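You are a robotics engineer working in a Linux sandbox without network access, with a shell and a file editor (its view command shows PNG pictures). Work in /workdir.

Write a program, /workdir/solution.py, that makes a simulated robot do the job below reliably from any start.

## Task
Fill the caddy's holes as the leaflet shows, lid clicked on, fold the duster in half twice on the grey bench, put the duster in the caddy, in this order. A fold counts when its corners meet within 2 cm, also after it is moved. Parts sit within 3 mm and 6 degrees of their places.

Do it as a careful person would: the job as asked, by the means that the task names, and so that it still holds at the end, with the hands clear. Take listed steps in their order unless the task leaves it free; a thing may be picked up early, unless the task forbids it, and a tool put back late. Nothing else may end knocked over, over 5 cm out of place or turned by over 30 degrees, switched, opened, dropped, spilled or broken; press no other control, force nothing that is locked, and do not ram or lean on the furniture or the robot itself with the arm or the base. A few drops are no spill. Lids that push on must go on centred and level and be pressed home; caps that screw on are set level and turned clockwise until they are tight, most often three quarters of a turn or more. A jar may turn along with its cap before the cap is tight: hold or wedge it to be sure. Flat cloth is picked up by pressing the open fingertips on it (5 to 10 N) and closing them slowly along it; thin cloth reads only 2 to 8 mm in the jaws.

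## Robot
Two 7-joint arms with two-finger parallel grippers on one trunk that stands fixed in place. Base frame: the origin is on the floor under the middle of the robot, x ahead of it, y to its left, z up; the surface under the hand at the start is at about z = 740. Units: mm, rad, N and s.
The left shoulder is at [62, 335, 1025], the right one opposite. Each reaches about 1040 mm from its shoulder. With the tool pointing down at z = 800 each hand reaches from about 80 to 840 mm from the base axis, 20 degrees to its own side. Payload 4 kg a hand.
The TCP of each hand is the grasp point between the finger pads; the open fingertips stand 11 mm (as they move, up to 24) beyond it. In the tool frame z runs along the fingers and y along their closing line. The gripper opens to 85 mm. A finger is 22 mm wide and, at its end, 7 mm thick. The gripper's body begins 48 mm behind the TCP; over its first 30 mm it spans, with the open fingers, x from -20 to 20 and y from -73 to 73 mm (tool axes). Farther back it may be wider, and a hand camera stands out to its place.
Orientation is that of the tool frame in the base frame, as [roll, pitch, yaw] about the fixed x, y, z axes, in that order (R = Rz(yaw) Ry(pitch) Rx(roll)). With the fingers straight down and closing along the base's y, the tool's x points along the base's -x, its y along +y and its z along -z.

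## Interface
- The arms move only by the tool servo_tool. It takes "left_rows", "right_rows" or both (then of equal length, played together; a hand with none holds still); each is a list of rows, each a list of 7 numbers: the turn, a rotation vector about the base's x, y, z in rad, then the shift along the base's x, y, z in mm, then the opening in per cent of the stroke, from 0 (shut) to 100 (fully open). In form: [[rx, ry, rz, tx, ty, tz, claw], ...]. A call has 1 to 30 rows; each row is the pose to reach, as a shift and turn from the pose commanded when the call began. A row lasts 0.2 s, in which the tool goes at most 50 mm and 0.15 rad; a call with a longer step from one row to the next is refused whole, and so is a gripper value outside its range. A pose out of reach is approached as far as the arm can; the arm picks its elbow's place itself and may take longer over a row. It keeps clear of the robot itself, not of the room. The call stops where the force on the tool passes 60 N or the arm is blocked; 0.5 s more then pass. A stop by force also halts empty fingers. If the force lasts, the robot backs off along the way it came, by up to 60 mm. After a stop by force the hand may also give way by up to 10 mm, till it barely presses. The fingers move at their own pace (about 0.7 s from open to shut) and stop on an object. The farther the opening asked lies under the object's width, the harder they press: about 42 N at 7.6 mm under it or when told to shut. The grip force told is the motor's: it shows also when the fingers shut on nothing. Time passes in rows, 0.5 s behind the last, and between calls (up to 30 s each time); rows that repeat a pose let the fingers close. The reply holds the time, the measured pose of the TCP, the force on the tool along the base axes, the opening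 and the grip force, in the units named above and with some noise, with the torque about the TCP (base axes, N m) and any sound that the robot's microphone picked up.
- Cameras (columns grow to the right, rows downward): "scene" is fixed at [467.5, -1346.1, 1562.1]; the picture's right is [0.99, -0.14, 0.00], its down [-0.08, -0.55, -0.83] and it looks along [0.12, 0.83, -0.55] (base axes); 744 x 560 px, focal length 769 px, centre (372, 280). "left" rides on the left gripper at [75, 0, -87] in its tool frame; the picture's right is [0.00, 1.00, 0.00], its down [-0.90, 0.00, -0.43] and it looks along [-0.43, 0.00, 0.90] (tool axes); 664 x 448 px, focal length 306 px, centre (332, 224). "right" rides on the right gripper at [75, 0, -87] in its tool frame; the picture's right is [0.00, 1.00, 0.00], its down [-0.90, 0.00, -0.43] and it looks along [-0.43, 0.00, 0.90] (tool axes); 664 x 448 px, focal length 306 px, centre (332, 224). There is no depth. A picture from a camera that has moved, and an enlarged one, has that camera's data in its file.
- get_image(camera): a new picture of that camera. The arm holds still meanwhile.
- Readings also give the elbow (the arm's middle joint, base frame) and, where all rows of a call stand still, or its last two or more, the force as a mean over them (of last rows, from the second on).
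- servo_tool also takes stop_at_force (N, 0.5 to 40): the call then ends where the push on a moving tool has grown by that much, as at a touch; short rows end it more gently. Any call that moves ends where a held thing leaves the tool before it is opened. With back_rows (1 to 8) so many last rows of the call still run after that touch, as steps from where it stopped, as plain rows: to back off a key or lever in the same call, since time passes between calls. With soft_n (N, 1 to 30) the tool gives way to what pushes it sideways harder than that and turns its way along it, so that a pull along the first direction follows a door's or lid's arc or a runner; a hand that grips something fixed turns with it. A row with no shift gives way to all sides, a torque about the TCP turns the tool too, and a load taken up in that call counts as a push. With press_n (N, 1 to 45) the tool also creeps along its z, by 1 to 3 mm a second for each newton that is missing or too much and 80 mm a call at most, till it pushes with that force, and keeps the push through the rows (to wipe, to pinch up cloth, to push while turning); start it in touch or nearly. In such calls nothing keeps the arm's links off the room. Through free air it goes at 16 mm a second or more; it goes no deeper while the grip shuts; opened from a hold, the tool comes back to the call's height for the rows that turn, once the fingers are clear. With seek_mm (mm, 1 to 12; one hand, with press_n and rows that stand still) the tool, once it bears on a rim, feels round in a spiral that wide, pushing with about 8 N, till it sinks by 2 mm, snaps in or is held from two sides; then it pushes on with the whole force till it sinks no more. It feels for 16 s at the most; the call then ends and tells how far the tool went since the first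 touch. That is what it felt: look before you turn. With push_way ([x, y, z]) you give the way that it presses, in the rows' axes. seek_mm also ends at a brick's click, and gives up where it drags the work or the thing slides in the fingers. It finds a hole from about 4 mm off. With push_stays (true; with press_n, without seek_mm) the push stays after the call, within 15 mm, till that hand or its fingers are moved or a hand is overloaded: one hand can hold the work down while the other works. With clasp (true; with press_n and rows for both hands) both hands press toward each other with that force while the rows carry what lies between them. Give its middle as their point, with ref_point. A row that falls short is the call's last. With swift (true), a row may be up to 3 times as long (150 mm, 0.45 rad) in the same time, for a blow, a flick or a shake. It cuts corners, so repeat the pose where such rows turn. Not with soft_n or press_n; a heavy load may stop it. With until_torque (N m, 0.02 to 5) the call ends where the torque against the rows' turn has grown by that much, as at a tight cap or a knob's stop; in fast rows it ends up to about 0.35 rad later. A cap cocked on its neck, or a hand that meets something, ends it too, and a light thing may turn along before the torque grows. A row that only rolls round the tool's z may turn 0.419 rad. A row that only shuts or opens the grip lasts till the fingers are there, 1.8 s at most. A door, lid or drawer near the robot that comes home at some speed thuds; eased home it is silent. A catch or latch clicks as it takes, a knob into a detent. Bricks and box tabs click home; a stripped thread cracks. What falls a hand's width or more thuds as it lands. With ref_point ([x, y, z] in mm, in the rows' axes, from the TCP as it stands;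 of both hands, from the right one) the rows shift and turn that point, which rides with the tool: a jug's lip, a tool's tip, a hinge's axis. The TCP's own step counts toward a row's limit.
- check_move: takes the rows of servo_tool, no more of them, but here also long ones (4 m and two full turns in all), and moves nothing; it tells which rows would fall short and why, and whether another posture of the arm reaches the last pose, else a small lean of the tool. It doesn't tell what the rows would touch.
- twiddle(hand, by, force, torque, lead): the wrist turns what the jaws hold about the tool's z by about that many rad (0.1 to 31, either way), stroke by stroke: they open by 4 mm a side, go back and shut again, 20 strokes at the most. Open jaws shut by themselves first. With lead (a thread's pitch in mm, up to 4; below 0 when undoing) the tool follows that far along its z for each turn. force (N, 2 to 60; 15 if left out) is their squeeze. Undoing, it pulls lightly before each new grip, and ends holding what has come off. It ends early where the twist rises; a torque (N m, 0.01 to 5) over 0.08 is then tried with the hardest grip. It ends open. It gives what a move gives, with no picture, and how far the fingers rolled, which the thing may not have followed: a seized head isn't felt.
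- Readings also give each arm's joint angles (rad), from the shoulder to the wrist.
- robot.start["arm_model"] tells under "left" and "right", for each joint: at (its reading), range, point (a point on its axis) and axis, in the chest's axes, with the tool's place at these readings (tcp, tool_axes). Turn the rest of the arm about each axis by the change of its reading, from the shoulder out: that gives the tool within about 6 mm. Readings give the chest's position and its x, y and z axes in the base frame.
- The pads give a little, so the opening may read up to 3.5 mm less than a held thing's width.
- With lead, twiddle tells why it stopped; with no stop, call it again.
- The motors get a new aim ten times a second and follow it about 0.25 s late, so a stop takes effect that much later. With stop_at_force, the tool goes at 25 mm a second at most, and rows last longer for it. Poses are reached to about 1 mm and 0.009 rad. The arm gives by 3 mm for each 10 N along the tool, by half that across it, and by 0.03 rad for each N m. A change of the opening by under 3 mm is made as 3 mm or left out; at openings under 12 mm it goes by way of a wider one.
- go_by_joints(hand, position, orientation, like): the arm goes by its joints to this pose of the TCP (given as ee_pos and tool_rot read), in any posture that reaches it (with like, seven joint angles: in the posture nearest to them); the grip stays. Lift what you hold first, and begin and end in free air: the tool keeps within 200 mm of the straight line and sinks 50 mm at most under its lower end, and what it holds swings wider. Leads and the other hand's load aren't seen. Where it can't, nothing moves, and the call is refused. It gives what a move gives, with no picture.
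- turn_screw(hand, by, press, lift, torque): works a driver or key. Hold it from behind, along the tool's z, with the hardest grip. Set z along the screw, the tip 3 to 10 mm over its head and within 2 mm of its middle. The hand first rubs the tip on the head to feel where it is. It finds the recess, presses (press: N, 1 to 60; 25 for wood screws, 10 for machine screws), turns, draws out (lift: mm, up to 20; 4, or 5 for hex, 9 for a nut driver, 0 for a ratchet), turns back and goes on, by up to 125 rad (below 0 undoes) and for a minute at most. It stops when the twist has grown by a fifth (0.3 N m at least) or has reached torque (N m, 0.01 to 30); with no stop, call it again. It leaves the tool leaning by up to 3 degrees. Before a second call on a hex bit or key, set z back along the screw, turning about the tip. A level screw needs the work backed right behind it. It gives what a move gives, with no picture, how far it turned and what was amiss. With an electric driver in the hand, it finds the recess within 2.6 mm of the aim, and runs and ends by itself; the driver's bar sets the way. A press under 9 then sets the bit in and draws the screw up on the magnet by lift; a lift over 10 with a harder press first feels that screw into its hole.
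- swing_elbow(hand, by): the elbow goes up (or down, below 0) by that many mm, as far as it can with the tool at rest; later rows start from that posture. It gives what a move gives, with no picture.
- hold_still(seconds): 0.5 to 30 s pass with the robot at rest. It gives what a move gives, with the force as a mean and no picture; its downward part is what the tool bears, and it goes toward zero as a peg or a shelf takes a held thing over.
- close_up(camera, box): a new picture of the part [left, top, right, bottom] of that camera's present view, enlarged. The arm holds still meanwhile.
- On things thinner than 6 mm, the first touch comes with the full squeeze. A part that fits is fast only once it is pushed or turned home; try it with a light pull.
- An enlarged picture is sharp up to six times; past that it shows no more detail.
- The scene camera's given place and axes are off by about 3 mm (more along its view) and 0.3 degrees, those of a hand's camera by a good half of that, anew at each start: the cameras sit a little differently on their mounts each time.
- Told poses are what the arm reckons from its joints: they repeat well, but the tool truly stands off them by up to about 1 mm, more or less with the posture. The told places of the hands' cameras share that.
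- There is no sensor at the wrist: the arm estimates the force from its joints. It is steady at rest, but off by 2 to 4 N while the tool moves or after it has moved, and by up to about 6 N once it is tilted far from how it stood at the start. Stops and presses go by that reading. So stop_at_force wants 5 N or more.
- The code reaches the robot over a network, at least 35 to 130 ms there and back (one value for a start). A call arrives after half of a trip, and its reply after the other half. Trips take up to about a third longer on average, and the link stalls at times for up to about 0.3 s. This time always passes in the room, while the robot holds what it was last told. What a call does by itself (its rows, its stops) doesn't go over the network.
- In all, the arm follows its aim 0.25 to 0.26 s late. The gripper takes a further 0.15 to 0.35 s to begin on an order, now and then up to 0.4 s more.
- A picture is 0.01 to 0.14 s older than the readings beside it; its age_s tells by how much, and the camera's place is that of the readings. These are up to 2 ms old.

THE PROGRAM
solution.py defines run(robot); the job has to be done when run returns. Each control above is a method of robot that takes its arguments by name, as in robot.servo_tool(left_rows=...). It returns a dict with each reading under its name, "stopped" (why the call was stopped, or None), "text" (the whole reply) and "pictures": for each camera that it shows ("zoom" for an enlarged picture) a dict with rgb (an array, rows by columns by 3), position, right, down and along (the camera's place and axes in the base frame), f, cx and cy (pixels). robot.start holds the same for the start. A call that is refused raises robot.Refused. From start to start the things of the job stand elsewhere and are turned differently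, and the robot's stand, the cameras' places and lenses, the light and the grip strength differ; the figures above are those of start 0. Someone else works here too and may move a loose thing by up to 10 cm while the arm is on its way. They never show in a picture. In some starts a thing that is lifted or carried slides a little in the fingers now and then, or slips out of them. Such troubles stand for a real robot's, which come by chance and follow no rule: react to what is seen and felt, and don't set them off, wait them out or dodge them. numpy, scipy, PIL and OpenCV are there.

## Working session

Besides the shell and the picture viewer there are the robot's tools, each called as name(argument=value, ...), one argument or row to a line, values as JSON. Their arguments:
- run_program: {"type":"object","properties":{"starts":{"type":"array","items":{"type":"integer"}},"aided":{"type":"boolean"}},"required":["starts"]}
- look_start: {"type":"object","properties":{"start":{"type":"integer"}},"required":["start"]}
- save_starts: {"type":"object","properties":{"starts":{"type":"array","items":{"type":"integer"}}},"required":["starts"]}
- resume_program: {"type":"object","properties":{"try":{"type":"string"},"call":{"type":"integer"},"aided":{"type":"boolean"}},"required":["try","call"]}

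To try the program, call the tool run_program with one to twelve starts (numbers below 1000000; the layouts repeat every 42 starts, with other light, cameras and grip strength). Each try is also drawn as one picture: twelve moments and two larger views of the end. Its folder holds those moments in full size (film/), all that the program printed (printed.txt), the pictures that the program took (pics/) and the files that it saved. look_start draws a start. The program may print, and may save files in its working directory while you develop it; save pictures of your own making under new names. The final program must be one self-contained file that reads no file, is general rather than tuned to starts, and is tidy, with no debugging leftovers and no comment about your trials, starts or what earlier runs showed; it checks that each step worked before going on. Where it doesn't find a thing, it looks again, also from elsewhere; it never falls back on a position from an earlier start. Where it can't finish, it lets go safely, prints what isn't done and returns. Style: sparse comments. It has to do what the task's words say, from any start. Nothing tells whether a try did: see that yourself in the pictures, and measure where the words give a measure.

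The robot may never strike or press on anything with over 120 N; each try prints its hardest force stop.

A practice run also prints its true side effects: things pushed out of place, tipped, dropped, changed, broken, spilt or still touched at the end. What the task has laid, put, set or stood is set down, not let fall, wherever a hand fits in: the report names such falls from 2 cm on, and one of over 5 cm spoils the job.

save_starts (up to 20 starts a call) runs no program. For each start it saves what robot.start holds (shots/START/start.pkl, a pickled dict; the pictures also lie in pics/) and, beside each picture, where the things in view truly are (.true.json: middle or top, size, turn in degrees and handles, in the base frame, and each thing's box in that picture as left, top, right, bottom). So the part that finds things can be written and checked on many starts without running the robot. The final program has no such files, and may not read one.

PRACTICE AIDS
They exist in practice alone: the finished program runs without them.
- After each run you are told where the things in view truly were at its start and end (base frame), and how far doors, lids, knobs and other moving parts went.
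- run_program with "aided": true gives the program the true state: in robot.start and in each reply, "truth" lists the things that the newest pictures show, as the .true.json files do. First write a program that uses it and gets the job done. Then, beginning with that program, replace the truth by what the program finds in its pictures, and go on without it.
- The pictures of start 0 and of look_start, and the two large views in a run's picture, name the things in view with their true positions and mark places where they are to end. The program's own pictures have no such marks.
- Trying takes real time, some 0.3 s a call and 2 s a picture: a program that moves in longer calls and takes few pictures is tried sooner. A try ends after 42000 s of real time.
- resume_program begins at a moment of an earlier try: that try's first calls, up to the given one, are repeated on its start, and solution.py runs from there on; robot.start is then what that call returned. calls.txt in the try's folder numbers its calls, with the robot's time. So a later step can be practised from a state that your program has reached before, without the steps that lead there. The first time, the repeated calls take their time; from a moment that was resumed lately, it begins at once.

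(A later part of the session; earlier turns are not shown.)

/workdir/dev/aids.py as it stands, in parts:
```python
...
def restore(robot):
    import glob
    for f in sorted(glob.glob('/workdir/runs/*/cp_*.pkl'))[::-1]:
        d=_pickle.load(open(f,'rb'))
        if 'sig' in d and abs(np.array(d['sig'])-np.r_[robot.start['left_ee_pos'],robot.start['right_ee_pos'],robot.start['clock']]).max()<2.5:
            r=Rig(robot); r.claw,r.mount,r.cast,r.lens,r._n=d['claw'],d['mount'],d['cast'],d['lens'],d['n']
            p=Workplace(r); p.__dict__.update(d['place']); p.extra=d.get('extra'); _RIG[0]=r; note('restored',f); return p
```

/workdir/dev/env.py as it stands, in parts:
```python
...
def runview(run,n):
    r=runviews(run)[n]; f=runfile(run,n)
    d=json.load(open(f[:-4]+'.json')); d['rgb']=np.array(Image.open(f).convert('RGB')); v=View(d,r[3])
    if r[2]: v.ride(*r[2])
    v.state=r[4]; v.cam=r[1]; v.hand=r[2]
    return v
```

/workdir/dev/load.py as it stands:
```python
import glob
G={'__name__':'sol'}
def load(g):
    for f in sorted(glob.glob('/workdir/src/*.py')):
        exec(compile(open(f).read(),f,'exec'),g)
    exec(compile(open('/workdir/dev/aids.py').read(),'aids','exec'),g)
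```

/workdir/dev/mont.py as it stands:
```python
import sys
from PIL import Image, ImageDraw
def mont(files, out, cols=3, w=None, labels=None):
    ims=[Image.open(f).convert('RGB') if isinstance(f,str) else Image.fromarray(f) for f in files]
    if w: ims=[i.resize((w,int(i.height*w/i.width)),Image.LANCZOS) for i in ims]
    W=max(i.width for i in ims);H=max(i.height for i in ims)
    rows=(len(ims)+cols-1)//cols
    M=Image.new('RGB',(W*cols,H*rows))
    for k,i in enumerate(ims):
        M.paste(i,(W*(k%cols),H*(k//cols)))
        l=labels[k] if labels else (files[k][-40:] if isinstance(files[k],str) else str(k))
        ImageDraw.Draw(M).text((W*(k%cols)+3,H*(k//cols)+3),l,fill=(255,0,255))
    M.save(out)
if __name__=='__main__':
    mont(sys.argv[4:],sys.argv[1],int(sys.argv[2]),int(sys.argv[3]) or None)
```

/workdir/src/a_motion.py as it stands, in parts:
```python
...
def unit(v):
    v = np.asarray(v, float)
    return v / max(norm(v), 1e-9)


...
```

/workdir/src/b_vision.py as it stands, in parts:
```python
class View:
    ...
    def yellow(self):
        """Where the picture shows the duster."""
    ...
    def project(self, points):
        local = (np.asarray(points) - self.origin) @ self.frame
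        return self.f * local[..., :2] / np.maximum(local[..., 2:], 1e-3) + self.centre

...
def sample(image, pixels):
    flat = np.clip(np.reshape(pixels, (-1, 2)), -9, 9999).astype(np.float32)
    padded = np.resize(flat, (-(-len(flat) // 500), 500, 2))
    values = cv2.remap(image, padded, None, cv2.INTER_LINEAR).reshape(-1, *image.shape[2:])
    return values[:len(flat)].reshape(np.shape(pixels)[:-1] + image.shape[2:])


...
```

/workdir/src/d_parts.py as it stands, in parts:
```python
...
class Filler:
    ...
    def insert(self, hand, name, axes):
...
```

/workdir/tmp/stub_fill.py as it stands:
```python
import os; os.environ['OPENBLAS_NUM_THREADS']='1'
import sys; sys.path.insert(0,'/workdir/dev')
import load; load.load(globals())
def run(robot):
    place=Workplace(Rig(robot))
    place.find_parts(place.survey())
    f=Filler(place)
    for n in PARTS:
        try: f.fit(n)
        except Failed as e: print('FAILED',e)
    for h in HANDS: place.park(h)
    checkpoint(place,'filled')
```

run_program(
  starts=[1,3,15,19,24,2,9,22],
  aided=true,
)

```text
start 1: the program ran to its end; ended at 452 s after 279 calls; force stops 0; side effects: none; picture: runs/012_start1/film.png
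truly, at the start (base frame, mm): wooden caddy middle [483.0, -292.0, 757.0], turned -150.0 degrees; blue polish can middle [358.0, 429.0, 761.0], turned 18.0 degrees; white lime stick middle [307.0, -53.0, 768.0], turned 26.0 degrees; red rouge bar middle [380.0, 207.0, 771.0], turned 18.0 degrees; dabbing brush middle [380.0, 87.0, 781.0], turned -98.0 degrees; can lid middle [354.0, 290.0, 745.0], turned 33.0 degrees; duster middle [529.0, 172.0, 762.0], its own corners [[542.0, 270.0, 741.0], [531.0, 191.0, 740.0], [505.0, 30.0, 741.0], [575.0, 129.0, 741.0]], 21% lying open; grey bench top [575.0, -130.0, 740.0], turned -90.0 degrees; caddy top [504.0, -328.0, 746.0], turned -150.0 degrees; leaflet middle [790.0, -214.0, 873.0], turned -90.0 degrees
truly, at the end (base frame, mm): wooden caddy middle [483.0, -292.0, 757.0], turned -150.0 degrees; blue polish can middle [490.0, -158.0, 767.0], turned -41.0 degrees; white lime stick middle [433.0, -190.0, 774.0], turned 11.0 degrees; red rouge bar middle [390.0, -216.0, 777.0], turned 30.0 degrees; dabbing brush middle [348.0, -239.0, 787.0], turned -131.0 degrees; can lid middle [429.0, -44.0, 745.0], turned 4.0 degrees; duster middle [529.0, 172.0, 762.0], its own corners [[542.0, 270.0, 741.0], [531.0, 191.0, 740.0], [505.0, 30.0, 741.0], [575.0, 129.0, 741.0]], 21% lying open; grey bench top [575.0, -130.0, 740.0], turned -90.0 degrees; caddy top [504.0, -328.0, 746.0], turned -150.0 degrees
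the can is not in the jaws; trying again
the caddy is not where it was; trying again
the caddy is not where it was; trying again
the caddy is not where it was; trying again
the caddy is not where it was; trying again
the caddy is not where it was; trying again
the caddy is not where it was; trying again
the caddy is not where it was; trying again
the caddy is not where it was; trying again
the caddy is not where it was; trying again
FAILED the lid could not be put in its place

start 3: the program ran to its end; ended at 638 s after 391 calls; force stops 0; side effects: none; picture: runs/012_start3/film.png
truly, at the start (base frame, mm): wooden caddy middle [450.0, -322.0, 757.0], turned -63.0 degrees; blue polish can middle [492.0, 36.0, 761.0], turned -165.0 degrees; white lime stick middle [416.0, 9.0, 768.0], turned -13.0 degrees; red rouge bar middle [379.0, 295.0, 771.0], turned -24.0 degrees; dabbing brush middle [316.0, 66.0, 781.0], turned -57.0 degrees; can lid middle [271.0, 341.0, 745.0], turned -16.0 degrees; duster middle [559.0, 255.0, 759.0], its own corners [[562.0, 352.0, 741.0], [559.0, 275.0, 740.0], [546.0, 114.0, 741.0], [571.0, 152.0, 770.0]], 18% lying open; grey bench top [575.0, -80.0, 740.0], turned -90.0 degrees; caddy top [488.0, -303.0, 746.0], turned -63.0 degrees; leaflet middle [801.0, 1.0, 873.0], turned -90.0 degrees
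truly, at the end (base frame, mm): wooden caddy middle [450.0, -322.0, 757.0], turned -63.0 degrees; blue polish can middle [316.0, -306.0, 767.0], turned 132.0 degrees; white lime stick middle [346.0, -365.0, 774.0], turned -121.0 degrees; red rouge bar middle [368.0, -411.0, 777.0], turned -153.0 degrees; dabbing brush middle [450.0, -282.0, 757.0], turned -65.0 degrees; can lid middle [277.0, -240.0, 745.0], turned 163.0 degrees; duster middle [559.0, 255.0, 759.0], its own corners [[562.0, 352.0, 741.0], [559.0, 275.0, 740.0], [546.0, 114.0, 741.0], [571.0, 152.0, 770.0]], 18% lying open; grey bench top [575.0, -80.0, 740.0], turned -90.0 degrees; caddy top [488.0, -303.0, 746.0], turned -63.0 degrees
the caddy is not where it was; trying again
the caddy is not where it was; trying again
the caddy is not where it was; trying again
the caddy is not where it was; trying again
the load left the fingers; trying again
the lid did not click on; trying again
the lid did not click on; trying again
the lid did not click on; trying again
the lid did not click on; trying again
FAILED the lid could not be put in its place
the brush did not go into its hole; trying again
the load left the fingers; trying again
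the brush is not where it was; trying again
the brush is not where it was; trying again
the brush is not where it was; trying again
the brush is not where it was; trying again
no hand can take the brush to its place; trying again
FAILED no hand can take the brush to its place

start 15: the program ran to its end; ended at 429 s after 271 calls; force stops 0; side effects: none; picture: runs/012_start15/film.png
truly, at the start (base frame, mm): wooden caddy middle [711.0, -285.0, 757.0], turned 107.0 degrees; blue polish can middle [606.0, 177.0, 761.0], turned -13.0 degrees; white lime stick middle [623.0, 297.0, 768.0], turned 151.0 degrees; red rouge bar middle [525.0, 38.0, 771.0], turned 115.0 degrees; dabbing brush middle [618.0, 101.0, 781.0], turned -45.0 degrees; can lid middle [792.0, -13.0, 745.0], turned 76.0 degrees; duster middle [773.0, 145.0, 757.0], its own corners [[785.0, 247.0, 741.0], [784.0, 153.0, 741.0], [763.0, 9.0, 741.0], [742.0, 53.0, 749.0]], 20% lying open; grey bench top [825.0, -130.0, 740.0], turned -90.0 degrees; caddy top [671.0, -297.0, 746.0], turned 107.0 degrees
truly, at the end (base frame, mm): wooden caddy middle [711.0, -285.0, 757.0], turned 107.0 degrees; blue polish can middle [840.0, -322.0, 767.0], turned -86.0 degrees; white lime stick middle [822.0, -259.0, 774.0], turned 76.0 degrees; red rouge bar middle [807.0, -210.0, 777.0], turned 107.0 degrees; dabbing brush middle [793.0, -165.0, 788.0], turned -119.0 degrees; can lid middle [802.0, -38.0, 745.0], turned 76.0 degrees; duster middle [773.0, 145.0, 757.0], its own corners [[785.0, 247.0, 741.0], [784.0, 153.0, 741.0], [763.0, 9.0, 741.0], [743.0, 53.0, 749.0]], 20% lying open; grey bench top [825.0, -130.0, 740.0], turned -90.0 degrees
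the open can is not in its hole; trying again
the caddy is not where it was; trying again
the caddy is not where it was; trying again
the caddy is not where it was; trying again
the load left the fingers; trying again
the open can is not in its hole; trying again
the open can is not in its hole; trying again
the caddy is not where it was; trying again
the caddy is not where it was; trying again
FAILED the lid could not be put in its place
the brush does not sit in its place; trying again
no hand can take the brush to its place; trying again
FAILED no hand can take the brush to its place

start 19: the program ran to its end; ended at 326 s after 182 calls; force stops 0; side effects: none; picture: runs/012_start19/film.png
truly, at the start (base frame, mm): wooden caddy middle [520.0, -506.0, 757.0], turned 44.0 degrees; blue polish can middle [433.0, 112.0, 761.0], turned -113.0 degrees; white lime stick middle [423.0, -211.0, 768.0], turned 57.0 degrees; red rouge bar middle [438.0, 229.0, 771.0], turned 49.0 degrees; dabbing brush middle [331.0, -218.0, 781.0], turned 93.0 degrees; can lid middle [344.0, 232.0, 745.0], turned -100.0 degrees; duster middle [497.0, 106.0, 761.0], its own corners [[547.0, 193.0, 741.0], [528.0, 104.0, 741.0], [519.0, -41.0, 741.0], [477.0, 34.0, 764.0]], 26% lying open; grey bench top [625.0, -130.0, 740.0], turned -90.0 degrees; caddy top [491.0, -476.0, 746.0], turned 44.0 degrees; leaflet middle [823.0, -42.0, 873.0], turned -99.0 degrees
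truly, at the end (base frame, mm): wooden caddy middle [521.0, -506.0, 757.0], turned 44.0 degrees; blue polish can middle [547.0, -638.0, 767.0], turned -131.0 degrees; white lime stick middle [593.0, -592.0, 774.0], turned 85.0 degrees; red rouge bar middle [630.0, -556.0, 777.0], turned 44.0 degrees; dabbing brush middle [663.0, -524.0, 788.0], turned 122.0 degrees; can lid middle [547.0, -638.0, 786.0], turned -117.0 degrees; duster middle [625.0, -412.0, 764.0], its own corners [[622.0, -336.0, 741.0], [680.0, -302.0, 742.0], [648.0, -367.0, 741.0], [513.0, -513.0, 772.0]], 27% lying open; grey bench top [625.0, -130.0, 740.0], turned -90.0 degrees; caddy top [492.0, -476.0, 746.0], turned 44.0 degrees
the can did not go into its hole; trying again
the brush did not go into its hole; trying again
the brush did not go into its hole; trying again

start 24: the program ran to its end; ended at 286 s after 166 calls; force stops 0; side effects: none; picture: runs/012_start24/film.png
truly, at the start (base frame, mm): wooden caddy middle [606.0, -165.0, 757.0], turned 7.0 degrees; blue polish can middle [503.0, 173.0, 761.0], turned -154.0 degrees; white lime stick middle [637.0, 44.0, 768.0], turned -60.0 degrees; red rouge bar middle [403.0, 431.0, 771.0], turned 58.0 degrees; dabbing brush middle [473.0, 107.0, 781.0], turned -86.0 degrees; can lid middle [541.0, 413.0, 745.0], turned 152.0 degrees; duster middle [673.0, 290.0, 757.0], its own corners [[674.0, 405.0, 741.0], [678.0, 315.0, 741.0], [660.0, 153.0, 741.0], [730.0, 259.0, 768.0]], 23% lying open; grey bench top [725.0, 20.0, 740.0], turned -90.0 degrees; caddy top [601.0, -123.0, 746.0], turned 7.0 degrees
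truly, at the end (base frame, mm): wooden caddy middle [606.0, -165.0, 757.0], turned 7.0 degrees; blue polish can middle [545.0, -285.0, 767.0], turned 116.0 degrees; white lime stick middle [611.0, -278.0, 774.0], turned -84.0 degrees; red rouge bar middle [662.0, -272.0, 777.0], turned -84.0 degrees; dabbing brush middle [708.0, -267.0, 787.0], turned -127.0 degrees; can lid middle [545.0, -285.0, 786.0], turned 53.0 degrees; duster middle [673.0, 290.0, 757.0], its own corners [[674.0, 405.0, 741.0], [678.0, 315.0, 741.0], [660.0, 153.0, 741.0], [730.0, 259.0, 768.0]], 23% lying open; caddy top [601.0, -123.0, 746.0], turned 7.0 degrees
the brush did not go into its hole; trying again
the load left the fingers; trying again

start 2: the program ran to its end; ended at 229 s after 155 calls; force stops 0; side effects: none; picture: runs/012_start2/film.png
truly, at the start (base frame, mm): wooden caddy middle [628.0, -341.0, 757.0], turned -178.0 degrees; blue polish can middle [524.0, -48.0, 761.0], turned 97.0 degrees; white lime stick middle [684.0, 277.0, 768.0], turned -94.0 degrees; red rouge bar middle [575.0, 357.0, 771.0], turned -164.0 degrees; dabbing brush middle [646.0, -140.0, 781.0], turned -38.0 degrees; can lid middle [688.0, 94.0, 745.0], turned -174.0 degrees; duster middle [768.0, 284.0, 762.0], its own corners [[802.0, 367.0, 741.0], [785.0, 285.0, 741.0], [783.0, 143.0, 741.0], [695.0, 224.0, 777.0]], 23% lying open; grey bench top [825.0, -30.0, 740.0], turned -90.0 degrees; caddy top [629.0, -383.0, 746.0], turned -178.0 degrees
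truly, at the end (base frame, mm): wooden caddy middle [628.0, -342.0, 757.0], turned -178.0 degrees; blue polish can middle [698.0, -225.0, 767.0], turned 111.0 degrees; white lime stick middle [631.0, -229.0, 774.0], turned -87.0 degrees; red rouge bar middle [581.0, -231.0, 777.0], turned -178.0 degrees; dabbing brush middle [533.0, -232.0, 787.0], turned -51.0 degrees; can lid middle [698.0, -225.0, 786.0], turned 151.0 degrees; duster middle [768.0, 284.0, 762.0], its own corners [[802.0, 367.0, 741.0], [785.0, 285.0, 741.0], [783.0, 143.0, 741.0], [695.0, 224.0, 777.0]], 23% lying open; grey bench top [825.0, -30.0, 740.0], turned -90.0 degrees; caddy top [629.0, -384.0, 746.0], turned -178.0 degrees
the caddy is not where it was; trying again
the caddy is not where it was; trying again

start 9: the program ran to its end; ended at 281 s after 177 calls; force stops 0; side effects: none; picture: runs/012_start9/film.png
truly, at the start (base frame, mm): wooden caddy middle [483.0, -251.0, 757.0], turned -87.0 degrees; blue polish can middle [348.0, 57.0, 761.0], turned -163.0 degrees; white lime stick middle [497.0, -37.0, 768.0], turned 73.0 degrees; red rouge bar middle [359.0, 214.0, 771.0], turned 29.0 degrees; dabbing brush middle [322.0, 408.0, 781.0], turned 83.0 degrees; can lid middle [352.0, 298.0, 745.0], turned -135.0 degrees; duster middle [532.0, 301.0, 761.0], its own corners [[612.0, 407.0, 741.0], [559.0, 329.0, 741.0], [394.0, 231.0, 741.0], [544.0, 284.0, 760.0]], 23% lying open; grey bench top [575.0, -30.0, 740.0], turned -90.0 degrees; caddy top [525.0, -249.0, 746.0], turned -87.0 degrees; leaflet middle [817.0, -118.0, 873.0], turned -91.0 degrees
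truly, at the end (base frame, mm): wooden caddy middle [481.0, -241.0, 757.0], turned -88.0 degrees; blue polish can middle [367.0, -170.0, 767.0], turned -162.0 degrees; white lime stick middle [368.0, -236.0, 774.0], turned 128.0 degrees; red rouge bar middle [370.0, -287.0, 777.0], turned 92.0 degrees; dabbing brush middle [370.0, -334.0, 787.0], turned 76.0 degrees; can lid middle [367.0, -170.0, 786.0], turned 169.0 degrees; duster middle [532.0, 301.0, 761.0], its own corners [[612.0, 407.0, 741.0], [559.0, 329.0, 741.0], [394.0, 231.0, 741.0], [544.0, 284.0, 760.0]], 23% lying open; grey bench top [575.0, -30.0, 740.0], turned -90.0 degrees; caddy top [523.0, -240.0, 746.0], turned -88.0 degrees
the load left the fingers; trying again
the brush does not sit in its place; trying again
the brush is not where it was; trying again
the brush is not in the jaws; trying again
the brush is not in the jaws; trying again
the brush is not in the jaws; trying again
no hand can take the brush to its place; trying again
FAILED no hand can take the brush to its place

start 22: the program ran to its end; ended at 498 s after 294 calls; force stops 0; side effects: none; picture: runs/012_start22/film.png
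truly, at the start (base frame, mm): wooden caddy middle [648.0, -244.0, 757.0], turned 169.0 degrees; blue polish can middle [436.0, -24.0, 761.0], turned -41.0 degrees; white lime stick middle [500.0, 312.0, 768.0], turned 35.0 degrees; red rouge bar middle [617.0, 547.0, 771.0], turned 176.0 degrees; dabbing brush middle [553.0, 90.0, 781.0], turned -27.0 degrees; can lid middle [531.0, 485.0, 745.0], turned 34.0 degrees; duster middle [647.0, 411.0, 761.0], its own corners [[676.0, 514.0, 747.0], [655.0, 421.0, 741.0], [595.0, 276.0, 741.0], [669.0, 373.0, 765.0]], 19% lying open; grey bench top [725.0, 70.0, 740.0], turned -90.0 degrees; caddy top [640.0, -285.0, 746.0], turned 169.0 degrees; leaflet middle [866.0, 181.0, 873.0], turned -98.0 degrees
truly, at the end (base frame, mm): wooden caddy middle [648.0, -244.0, 757.0], turned 169.0 degrees; blue polish can middle [743.0, -146.0, 767.0], turned -52.0 degrees; white lime stick middle [678.0, -134.0, 774.0], turned -37.0 degrees; red rouge bar middle [627.0, -124.0, 777.0], turned 169.0 degrees; dabbing brush middle [581.0, -116.0, 787.0], turned -84.0 degrees; can lid middle [535.0, 487.0, 745.0], turned 33.0 degrees; duster middle [647.0, 411.0, 761.0], its own corners [[676.0, 514.0, 747.0], [655.0, 421.0, 741.0], [595.0, 276.0, 741.0], [669.0, 373.0, 765.0]], 19% lying open; grey bench top [725.0, 70.0, 740.0], turned -90.0 degrees; caddy top [640.0, -285.0, 746.0], turned 169.0 degrees
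the caddy is not where it was; trying again
the caddy is not where it was; trying again
the caddy is not where it was; trying again
the caddy is not where it was; trying again
the caddy is not where it was; trying again
the caddy is not where it was; trying again
the caddy is not where it was; trying again
the caddy is not where it was; trying again
the caddy is not where it was; trying again
FAILED the lid could not be put in its place
```

```bash
cd /workdir
for s in 1 3 15 2 22; do echo == $s; grep -E "block lid|rim" runs/012_start$s/notes.txt | head -4| cut -c1-110; done; for s in 1 3 15 19 24 2 9 22; do echo == $s; grep -E "(slide|entry|home|sight|block) brush" runs/012_start$s/notes.txt | awk '/block/{b++} {a[NR]=$0; if(/block/&&b==1)k=NR} END{for(i=k-3;i<=k+3;i++)print a[i]}' | cut -c1-120; done
```

```text
== 1
[57 t99] block lid [ 0.84  0.47 -0.95 -4.03] 0.38 [0.45]
[76 t133] block lid [ 0.47 -1.12  0.05  0.94] 0.37 [0.44]
[96 t167] block lid [-0.05 -0.38  0.19  0.94] 0.37 [0.44]
[116 t202] block lid [ 0.   -0.47  0.32  1.41] 0.37 [0.44]
== 3
[40 t68] block lid [ -1.5   -0.42  -0.05 -10.69] 0.33 [0.43]
[60 t105] block lid [-0.42 -0.47 -0.21 -5.86] 0.33 [0.43]
[80 t142] block lid [ 0.23 -0.52 -0.13 -3.33] 0.33 [0.43]
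[109 t200] block lid [ -1.45  -0.7    0.13 -11.2 ] 0.32 [0.42]
== 15
[39 t70] block lid [0.47 0.33 0.21 0.38] 0.52 [0.52]
[40 t70] rim [-0.98 -0.33] 0.16
[60 t105] block lid [  6.05  -3.14  -0.3  -19.92] 0.48 [0.48]
[80 t141] block lid [-1.69  0.75  0.08  2.44] 0.47 [0.47]
== 2
[40 t56] block lid [ 0.56  0.94  0.05 -9.75] 0.32 [0.38]
[60 t85] block lid [-0.75  1.12  0.03 -3.8 ] 0.32 [0.39]
[83 t122] block lid [-1.64  0.23 -0.11 -4.73] 0.41 [0.49]
[84 t122] rim [0.89 0.33] 0.80
== 22
[42 t71] block lid [-1.03  0.09  0.35  2.39] 0.30 [0.31]
[65 t110] block lid [ 1.59 -0.33  0.03 -5.91] 0.28 [0.28]
[88 t150] block lid [-1.45 -0.61 -0.05  3.75] 0.26 [0.26]
[111 t189] block lid [ 1.5  -0.05  0.21 -4.69] 0.28 [0.28]
== 1
[262 t428] sight brush [379.9  86.3   0. ] 0.45 [ 0.18 -1.21  0.  ]
[267 t436] slide brush -3.75 0.39 TRUE(tool) [ 1.2  0.5 -0.5] tilt 0 pitch -0.0
[270 t440] slide brush -11.50 0.57 TRUE(tool) [0.3 0.2 0.3] tilt 0 pitch -0.0
[271 t440] block brush [ 0.05 -0.38  0.11 -1.92] 0.69 [0.69]
[274 t444] entry brush [-0.48 -0.16 -5.75] [ 0.4 -0.2  0.4]
[275 t446] home brush [0.12 0.54 6.35] [-1.6 -0.5 14.8]
[278 t449] sight brush [ 348.5 -238.9   -2.6] 0.46 [0.82 1.21 0.  ]
== 3
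[307 t492] sight brush [316.   65.9   0. ] 0.45 [ 0.35 -0.34  0.  ]
[312 t499] slide brush -1.50 0.43 TRUE(tool) [ 0.1  0.4 -0.5] tilt 0 pitch 0.0
[316 t508] slide brush -10.75 0.52 TRUE(tool) [ 0.6 -0.2 -0.8] tilt 0 pitch 0.0
[317 t508] block brush [ 0.14  0.38  0.11 -2.02] 0.71 [0.71]
[320 t512] entry brush [-0.32  0.03 -6.45] [ 0.3 -0.1  0.7]
[321 t513] home brush [-0.02 -0.27  8.75] [-2.7  0.5 20. ]
[324 t521] slide brush -1.50 0.49 TRUE(tool) [-0.3  0.2  8.6] tilt 0 pitch -0.0
== 15
[245 t391] sight brush [619. 100.   0.] 0.32 [ 0.   -0.07  0.  ]
[250 t399] slide brush -0.75 0.38 TRUE(tool) [ 0.3 -1.8 -0.4] tilt 0 pitch 0.4
[253 t404] slide brush 2.00 0.37 TRUE(tool) [ 0.4 -0.4  0.1] tilt 1 pitch 0.4
[254 t404] block brush [-0.38  1.5   0.02  0.89] 0.77 [0.77]
[257 t408] entry brush [ 0.2   0.29 -5.74] [-1.5 -0.4 -0.8]
[258 t409] home brush [ 0.2  -0.01 -0.44] [-1.3  0.8  0.1]
[261 t412] sight brush [ 794.3 -166.1    1.9] 0.18 [ 0.41 -0.24  0.  ]
== 19
[117 t218] sight brush [ 330.2 -218.5    0. ] 0.45 [-2.45 -1.82  0.  ]
[122 t225] slide brush -1.50 0.40 TRUE(tool) [ 1.  -0.3 -0.5] tilt 0 pitch 0.0
[125 t231] slide brush -10.00 0.57 TRUE(tool) [-0.2 -0.1  0.7] tilt 0 pitch -0.0
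[126 t231] block brush [-0.42 -0.56 -0.03 -1.64] 0.76 [0.76]
[129 t235] entry brush [-0.13  0.14 -5.7 ] [-1.1 -0.6  1. ]
[130 t236] home brush [0.57 0.04 8.4 ] [-5.2 -0.9 12.6]
[133 t243] slide brush -1.25 0.54 TRUE(tool) [ 0.3 -0.5  8. ] tilt 0 pitch 0.0
== 24
[109 t191] sight brush [473.  106.7   0. ] 0.46 [-0.42  0.77  0.  ]
[114 t204] slide brush -2.00 0.48 TRUE(tool) [ 0.1 -0.1 -0.5] tilt 0 pitch -0.0
[117 t210] slide brush -10.50 0.54 TRUE(tool) [-0.1  0.1  0. ] tilt 0 pitch 0.0
[118 t210] block brush [-0.47  0.33 -0.35 -0.47] 0.71 [0.71]
[121 t214] entry brush [ 0.05 -0.27 -6.6 ] [-1.4  0.1 -0.9]
[122 t215] home brush [ 0.55 -0.27  8.4 ] [-4.3 -0.5  9.7]
[125 t221] slide brush -2.25 0.54 TRUE(tool) [-0.1  0.4  8.5] tilt 0 pitch -0.0
== 2
[138 t206] sight brush [ 647.3 -138.9    0. ] 0.44 [-0.03 -0.49  0.  ]
[143 t213] slide brush -3.00 0.46 TRUE(tool) [-1.4  0.6 -0.5] tilt 0 pitch 0.0
[146 t216] slide brush -11.25 0.47 TRUE(tool) [-1.1  0.5  0.2] tilt 1 pitch -0.0
[147 t216] block brush [-1.41 -0.75 -0.51 -0.84] 0.73 [0.73]
[150 t220] entry brush [ 0.08  0.34 -5.55] [1.7 0.  0.5]
[151 t221] home brush [0.38 0.34 7.65] [-1.9 -3.4 16.5]
[154 t226] sight brush [ 534.1 -231.2   -3.1] 0.48 [0.11 0.21 0.  ]
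== 9
[112 t173] sight brush [322.4 408.2   0. ] 0.34 [0.96 0.61 0.  ]
[117 t181] slide brush -0.25 0.41 TRUE(tool) [ 0.4 -0.  -0.4] tilt 0 pitch 0.4
[121 t190] slide brush -0.50 0.46 TRUE(tool) [ 0.8 -0.2 -0.6] tilt 1 pitch 0.4
[122 t190] block brush [-1.03  1.22 -0.19 -1.64] 0.58 [0.69]
[125 t194] entry brush [-0.53 -0.12 -5.18] [-0.4  1.5  1.6]
[126 t195] home brush [-0.23 -0.42 -0.08] [-0.3  1.3  1. ]
[129 t198] sight brush [ 375.2 -347.4   -1.5] 0.27 [0.02 0.2  0.  ]
== 22
[277 t474] sight brush [553.1  90.    0. ] 0.47 [1.02 0.82 0.  ]
[282 t482] slide brush -2.75 0.44 TRUE(tool) [-0.2 -0.1 -0.5] tilt 0 pitch -0.0
[285 t485] slide brush -2.25 0.58 TRUE(tool) [-0.4  0.1  0.2] tilt 0 pitch 0.0
[286 t485] block brush [-0.42 -0.47 -0.03 -1.78] 0.70 [0.7]
[289 t489] entry brush [ 0.65  0.04 -6.1 ] [0.  1.6 1.9]
[290 t490] home brush [ 0.65 -0.16  0.5 ] [-0.2  1.1  0.9]
[293 t494] sight brush [ 581.2 -115.9    2.9] 0.51 [ 0.48 -0.32  0.  ]
```

```bash
cd /workdir && cat >> dev/env.py <<'E'
def sheet(ims,cols,w=500,out='/workdir/tmp/a.png'):
    h=int(w*ims[0].shape[0]/ims[0].shape[1]); ims=[cv2.resize(np.ascontiguousarray(i),(w,h),interpolation=cv2.INTER_AREA) for i in ims]
    ims+= [0*ims[0]]*(-len(ims)%cols)
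    Image.fromarray(np.vstack([np.hstack(ims[i:i+cols]) for i in range(0,len(ims),cols)])).save(out)
E
cat > tmp/t2.py <<'E'
import sys; sys.path.insert(0,'/workdir/dev')
from env import *
ims=[]
for s,n in [(1,57),(3,40),(15,39),(22,42),(1,267),(1,270),(15,261),(9,129)]:
    v=runview('012_start%d'%s,n); im=v.rgb.copy(); m=v.yellow(); im[m&(np.indices(m.shape).sum(0)%8<2)]=(0,0,255); ims.append(im)
sheet(ims,4,450)
E
python3 tmp/t2.py
```

```text
(no output)
```

View /workdir/tmp/a.png

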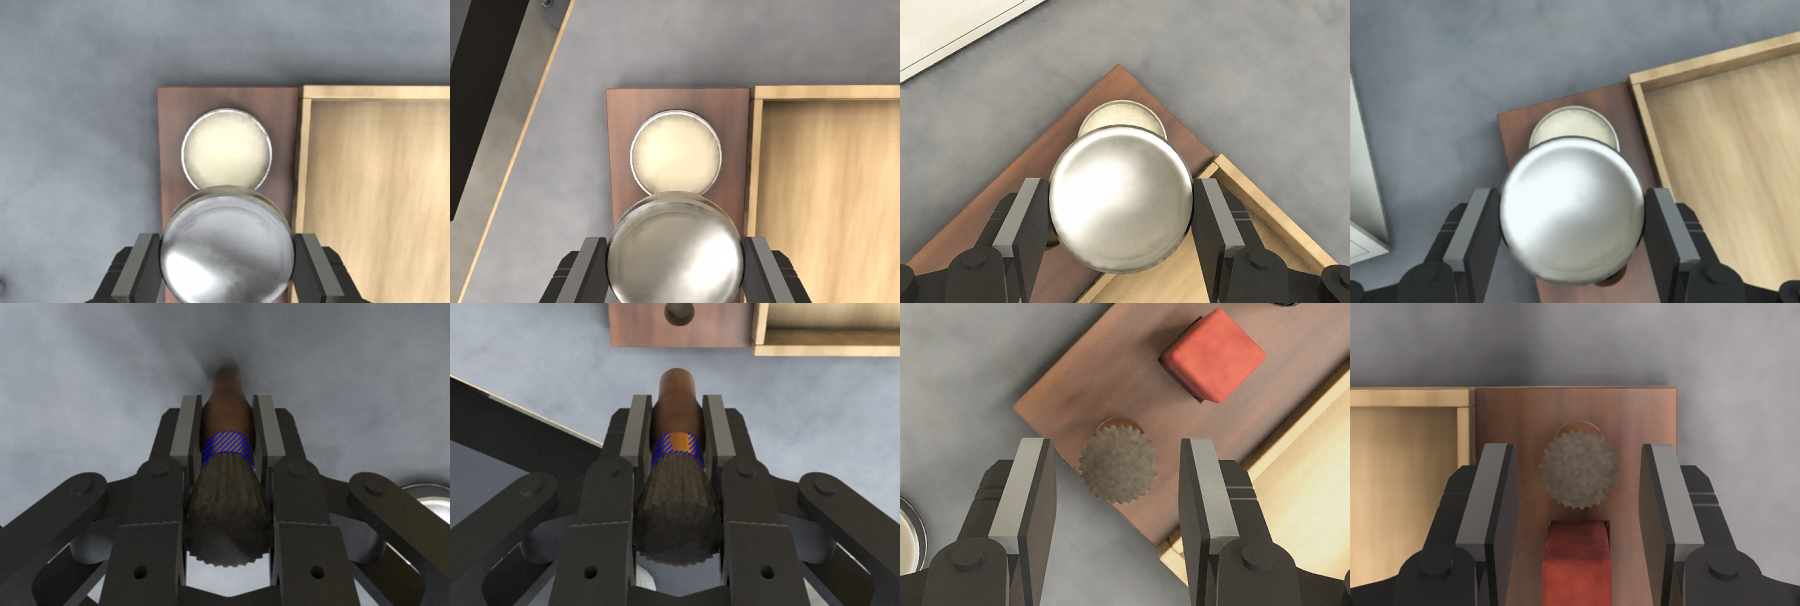

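```bash
cd /workdir && grep -A14 "load left" runs/012_start3/notes.txt | cut -c1-125 | head -48; cat > tmp/t4.py <<'E'
import sys,re; sys.path.insert(0,'/workdir/dev')
from env import *
D=[]
for f in sorted(glob.glob('/workdir/runs/01[02]_*/notes.txt')):
    run=f.split('/')[-2]; cnt={}
    for l in open(f):
        m=re.match(r'\[(\d+) t\d+\] (slide|hold) (\w+)',l)
        if m and 'TRUE' in l:
            n,name=int(m[1]),m[3]; cnt[name]=cnt.get(name,0)+1
            if cnt[name]>4: continue
            v=runview(run,n); t=[t for t in v.state['truth'] if t['name']==TN[name]][0]
            if t['tilt']>5: continue
            D.append((run,n,name,np.array(t['centre'])-SIZES[name][1]/2*UP,t['yaw']))
pickle.dump(D,open('/workdir/tmp/slides.pkl','wb')); print(len(D))
E
python3 tmp/t4.py
```

```text
[127 t236] TROUBLE the load left the fingers
[130 t240] caddy [ 449.7 -320.8    5.2] 0.70
[134 t247] spot lid False [286.7  90.6   0. ] 0.75
[134 t247] plan lid [1.39 0.98] right True
[137 t255] sight lid [286.9  90.    0. ] 0.67 [ 0.18 -0.66  0.  ]
[141 t260] grip lid 53.20 24.80 [-0.21  0.04  0.91]
[142 t260] slide lid -0.25 0.70 TRUE(tool) [-0.1  0.3 -0.5] tilt 180 pitch -0.2
[145 t268] slide lid 1.75 0.77 TRUE(tool) [ 2.2 -0.   0.8] tilt 175 pitch -0.2
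[146 t268] block lid [-0.09 -0.33 -0.03 -1.08] 0.65 [0.65]
[147 t268] rim [ 0.89 -0.56] 0.71
[150 t272] entry lid [ 0.57 -0.72 -1.26] [ 0.4 -1.3 11.1]
[156 t280] press 8 [-0.03 -0.4  -1.84] [-1.8 -1.1  8.3] 
[157 t282] press 15 [ 0.07 -0.5  -2.14] [-2.8 -0.1 15.7] 
[158 t283] press 22 [ 0.37 -0.4  -2.34] [-1.5 -1.5 24. ] 
[159 t284] press 30 [ 0.47 -0.2  -2.14] [-2.  -1.8 29.6] 
--
[339 t548] TROUBLE the load left the fingers
[342 t552] caddy [ 449.9 -320.8    5.2] 0.64
[346 t555] spot brush False [ 355.3 -309.6    0. ] 0.29
[346 t555] spot brush True [ 375.2 -236.2    3.6] 0.62
[346 t555] plan brush [inf 8.5 3.7 inf inf 8.  inf inf inf 8.5 3.7 inf inf 8.  inf inf inf 8.5 3.6 inf inf 8.  inf inf] left 
[349 t567] sight brush [ 387.8 -236.4   -2.6] 0.15 [12.68 -0.25  0.02]
[349 t567] TROUBLE the brush is not where it was
[351 t568] sight brush [ 386.6 -237.    -2.6] 0.17 [11.48 -0.88  0.02]
[354 t577] caddy [ 450.4 -320.     5.2] 0.65
[358 t582] spot brush False [ 379.9 -322.1    0. ] 0.22
[358 t582] spot brush True [ 607.4 -292.7    5.2] 0.63
[358 t582] plan brush [inf inf inf inf 5.5 8.3 2.  inf inf inf inf inf 5.6 8.3 2.  inf inf inf inf inf 5.7 8.3 2.  inf] right
[360 t586] sight brush [ 600.3 -296.    -1.2] 0.09 [-7.1  -3.34 -0.05]
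[360 t586] TROUBLE the brush is not where it was
[362 t588] sight brush [ 602.2 -300.3   -1.1] 0.11 [-5.14 -7.61 -0.05]
117
```

```bash
cd /workdir && cat > tmp/t2.py <<'E'
import sys; sys.path.insert(0,'/workdir/dev')
from env import *
import re
def first(run,pat,k=0):
    return [int(l[1:].split()[0]) for l in open(f'runs/{run}/notes.txt') if pat in l][k]
ims=[]
for r,n in [('012_start3',137),('012_start3',first('012_start3','sight lid')),('012_start15',first('012_start15','sight lid')),('012_start3',346),('012_start3',first('012_start3','sight brush')),('012_start22',first('012_start22','sight brush'))]:
    v=runview(r,n); ims.append(v.rgb)
    if 'brush' in open(f'runs/{r}/notes.txt').read().split('[%d t'%n)[1][:30]:
        t=[t for t in v.state['truth'] if t['name']==TN['brush']][0]
        if t['tilt']<5:
            o=np.array(t['centre'])-41.5*UP; d=at(unit((v.origin-o)[:2]),0)
            for z,rr in ((8,8),(25,9),(40,10),(52,8),(56,8),(62,9),(70,10.5)): print(z,sample(v.tones,v.project(o+z*UP+rr*d)).round(2).tolist())
sheet(ims,3,560)
E
python3 tmp/t2.py
```

```text
8 [0.10999999940395355, -0.11999999731779099, -0.7799999713897705]
25 [0.20999999344348907, -0.15000000596046448, -0.8700000047683716]
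40 [0.33000001311302185, -0.23999999463558197, -0.9100000262260437]
52 [0.20999999344348907, -0.4399999976158142, -0.7400000095367432]
56 [0.18000000715255737, -0.4699999988079071, -0.7099999785423279]
62 [0.20000000298023224, -0.550000011920929, -0.699999988079071]
70 [0.10999999940395355, -0.18000000715255737, -0.8600000143051147]
8 [0.10000000149011612, -0.07999999821186066, -0.7400000095367432]
25 [0.1899999976158142, -0.11999999731779099, -0.8700000047683716]
40 [0.33000001311302185, -0.25, -0.9100000262260437]
52 [0.20999999344348907, -0.4300000071525574, -0.6600000262260437]
56 [0.18000000715255737, -0.4699999988079071, -0.6299999952316284]
62 [0.18000000715255737, -0.5099999904632568, -0.6499999761581421]
70 [0.10999999940395355, -0.1899999976158142, -0.9300000071525574]
```

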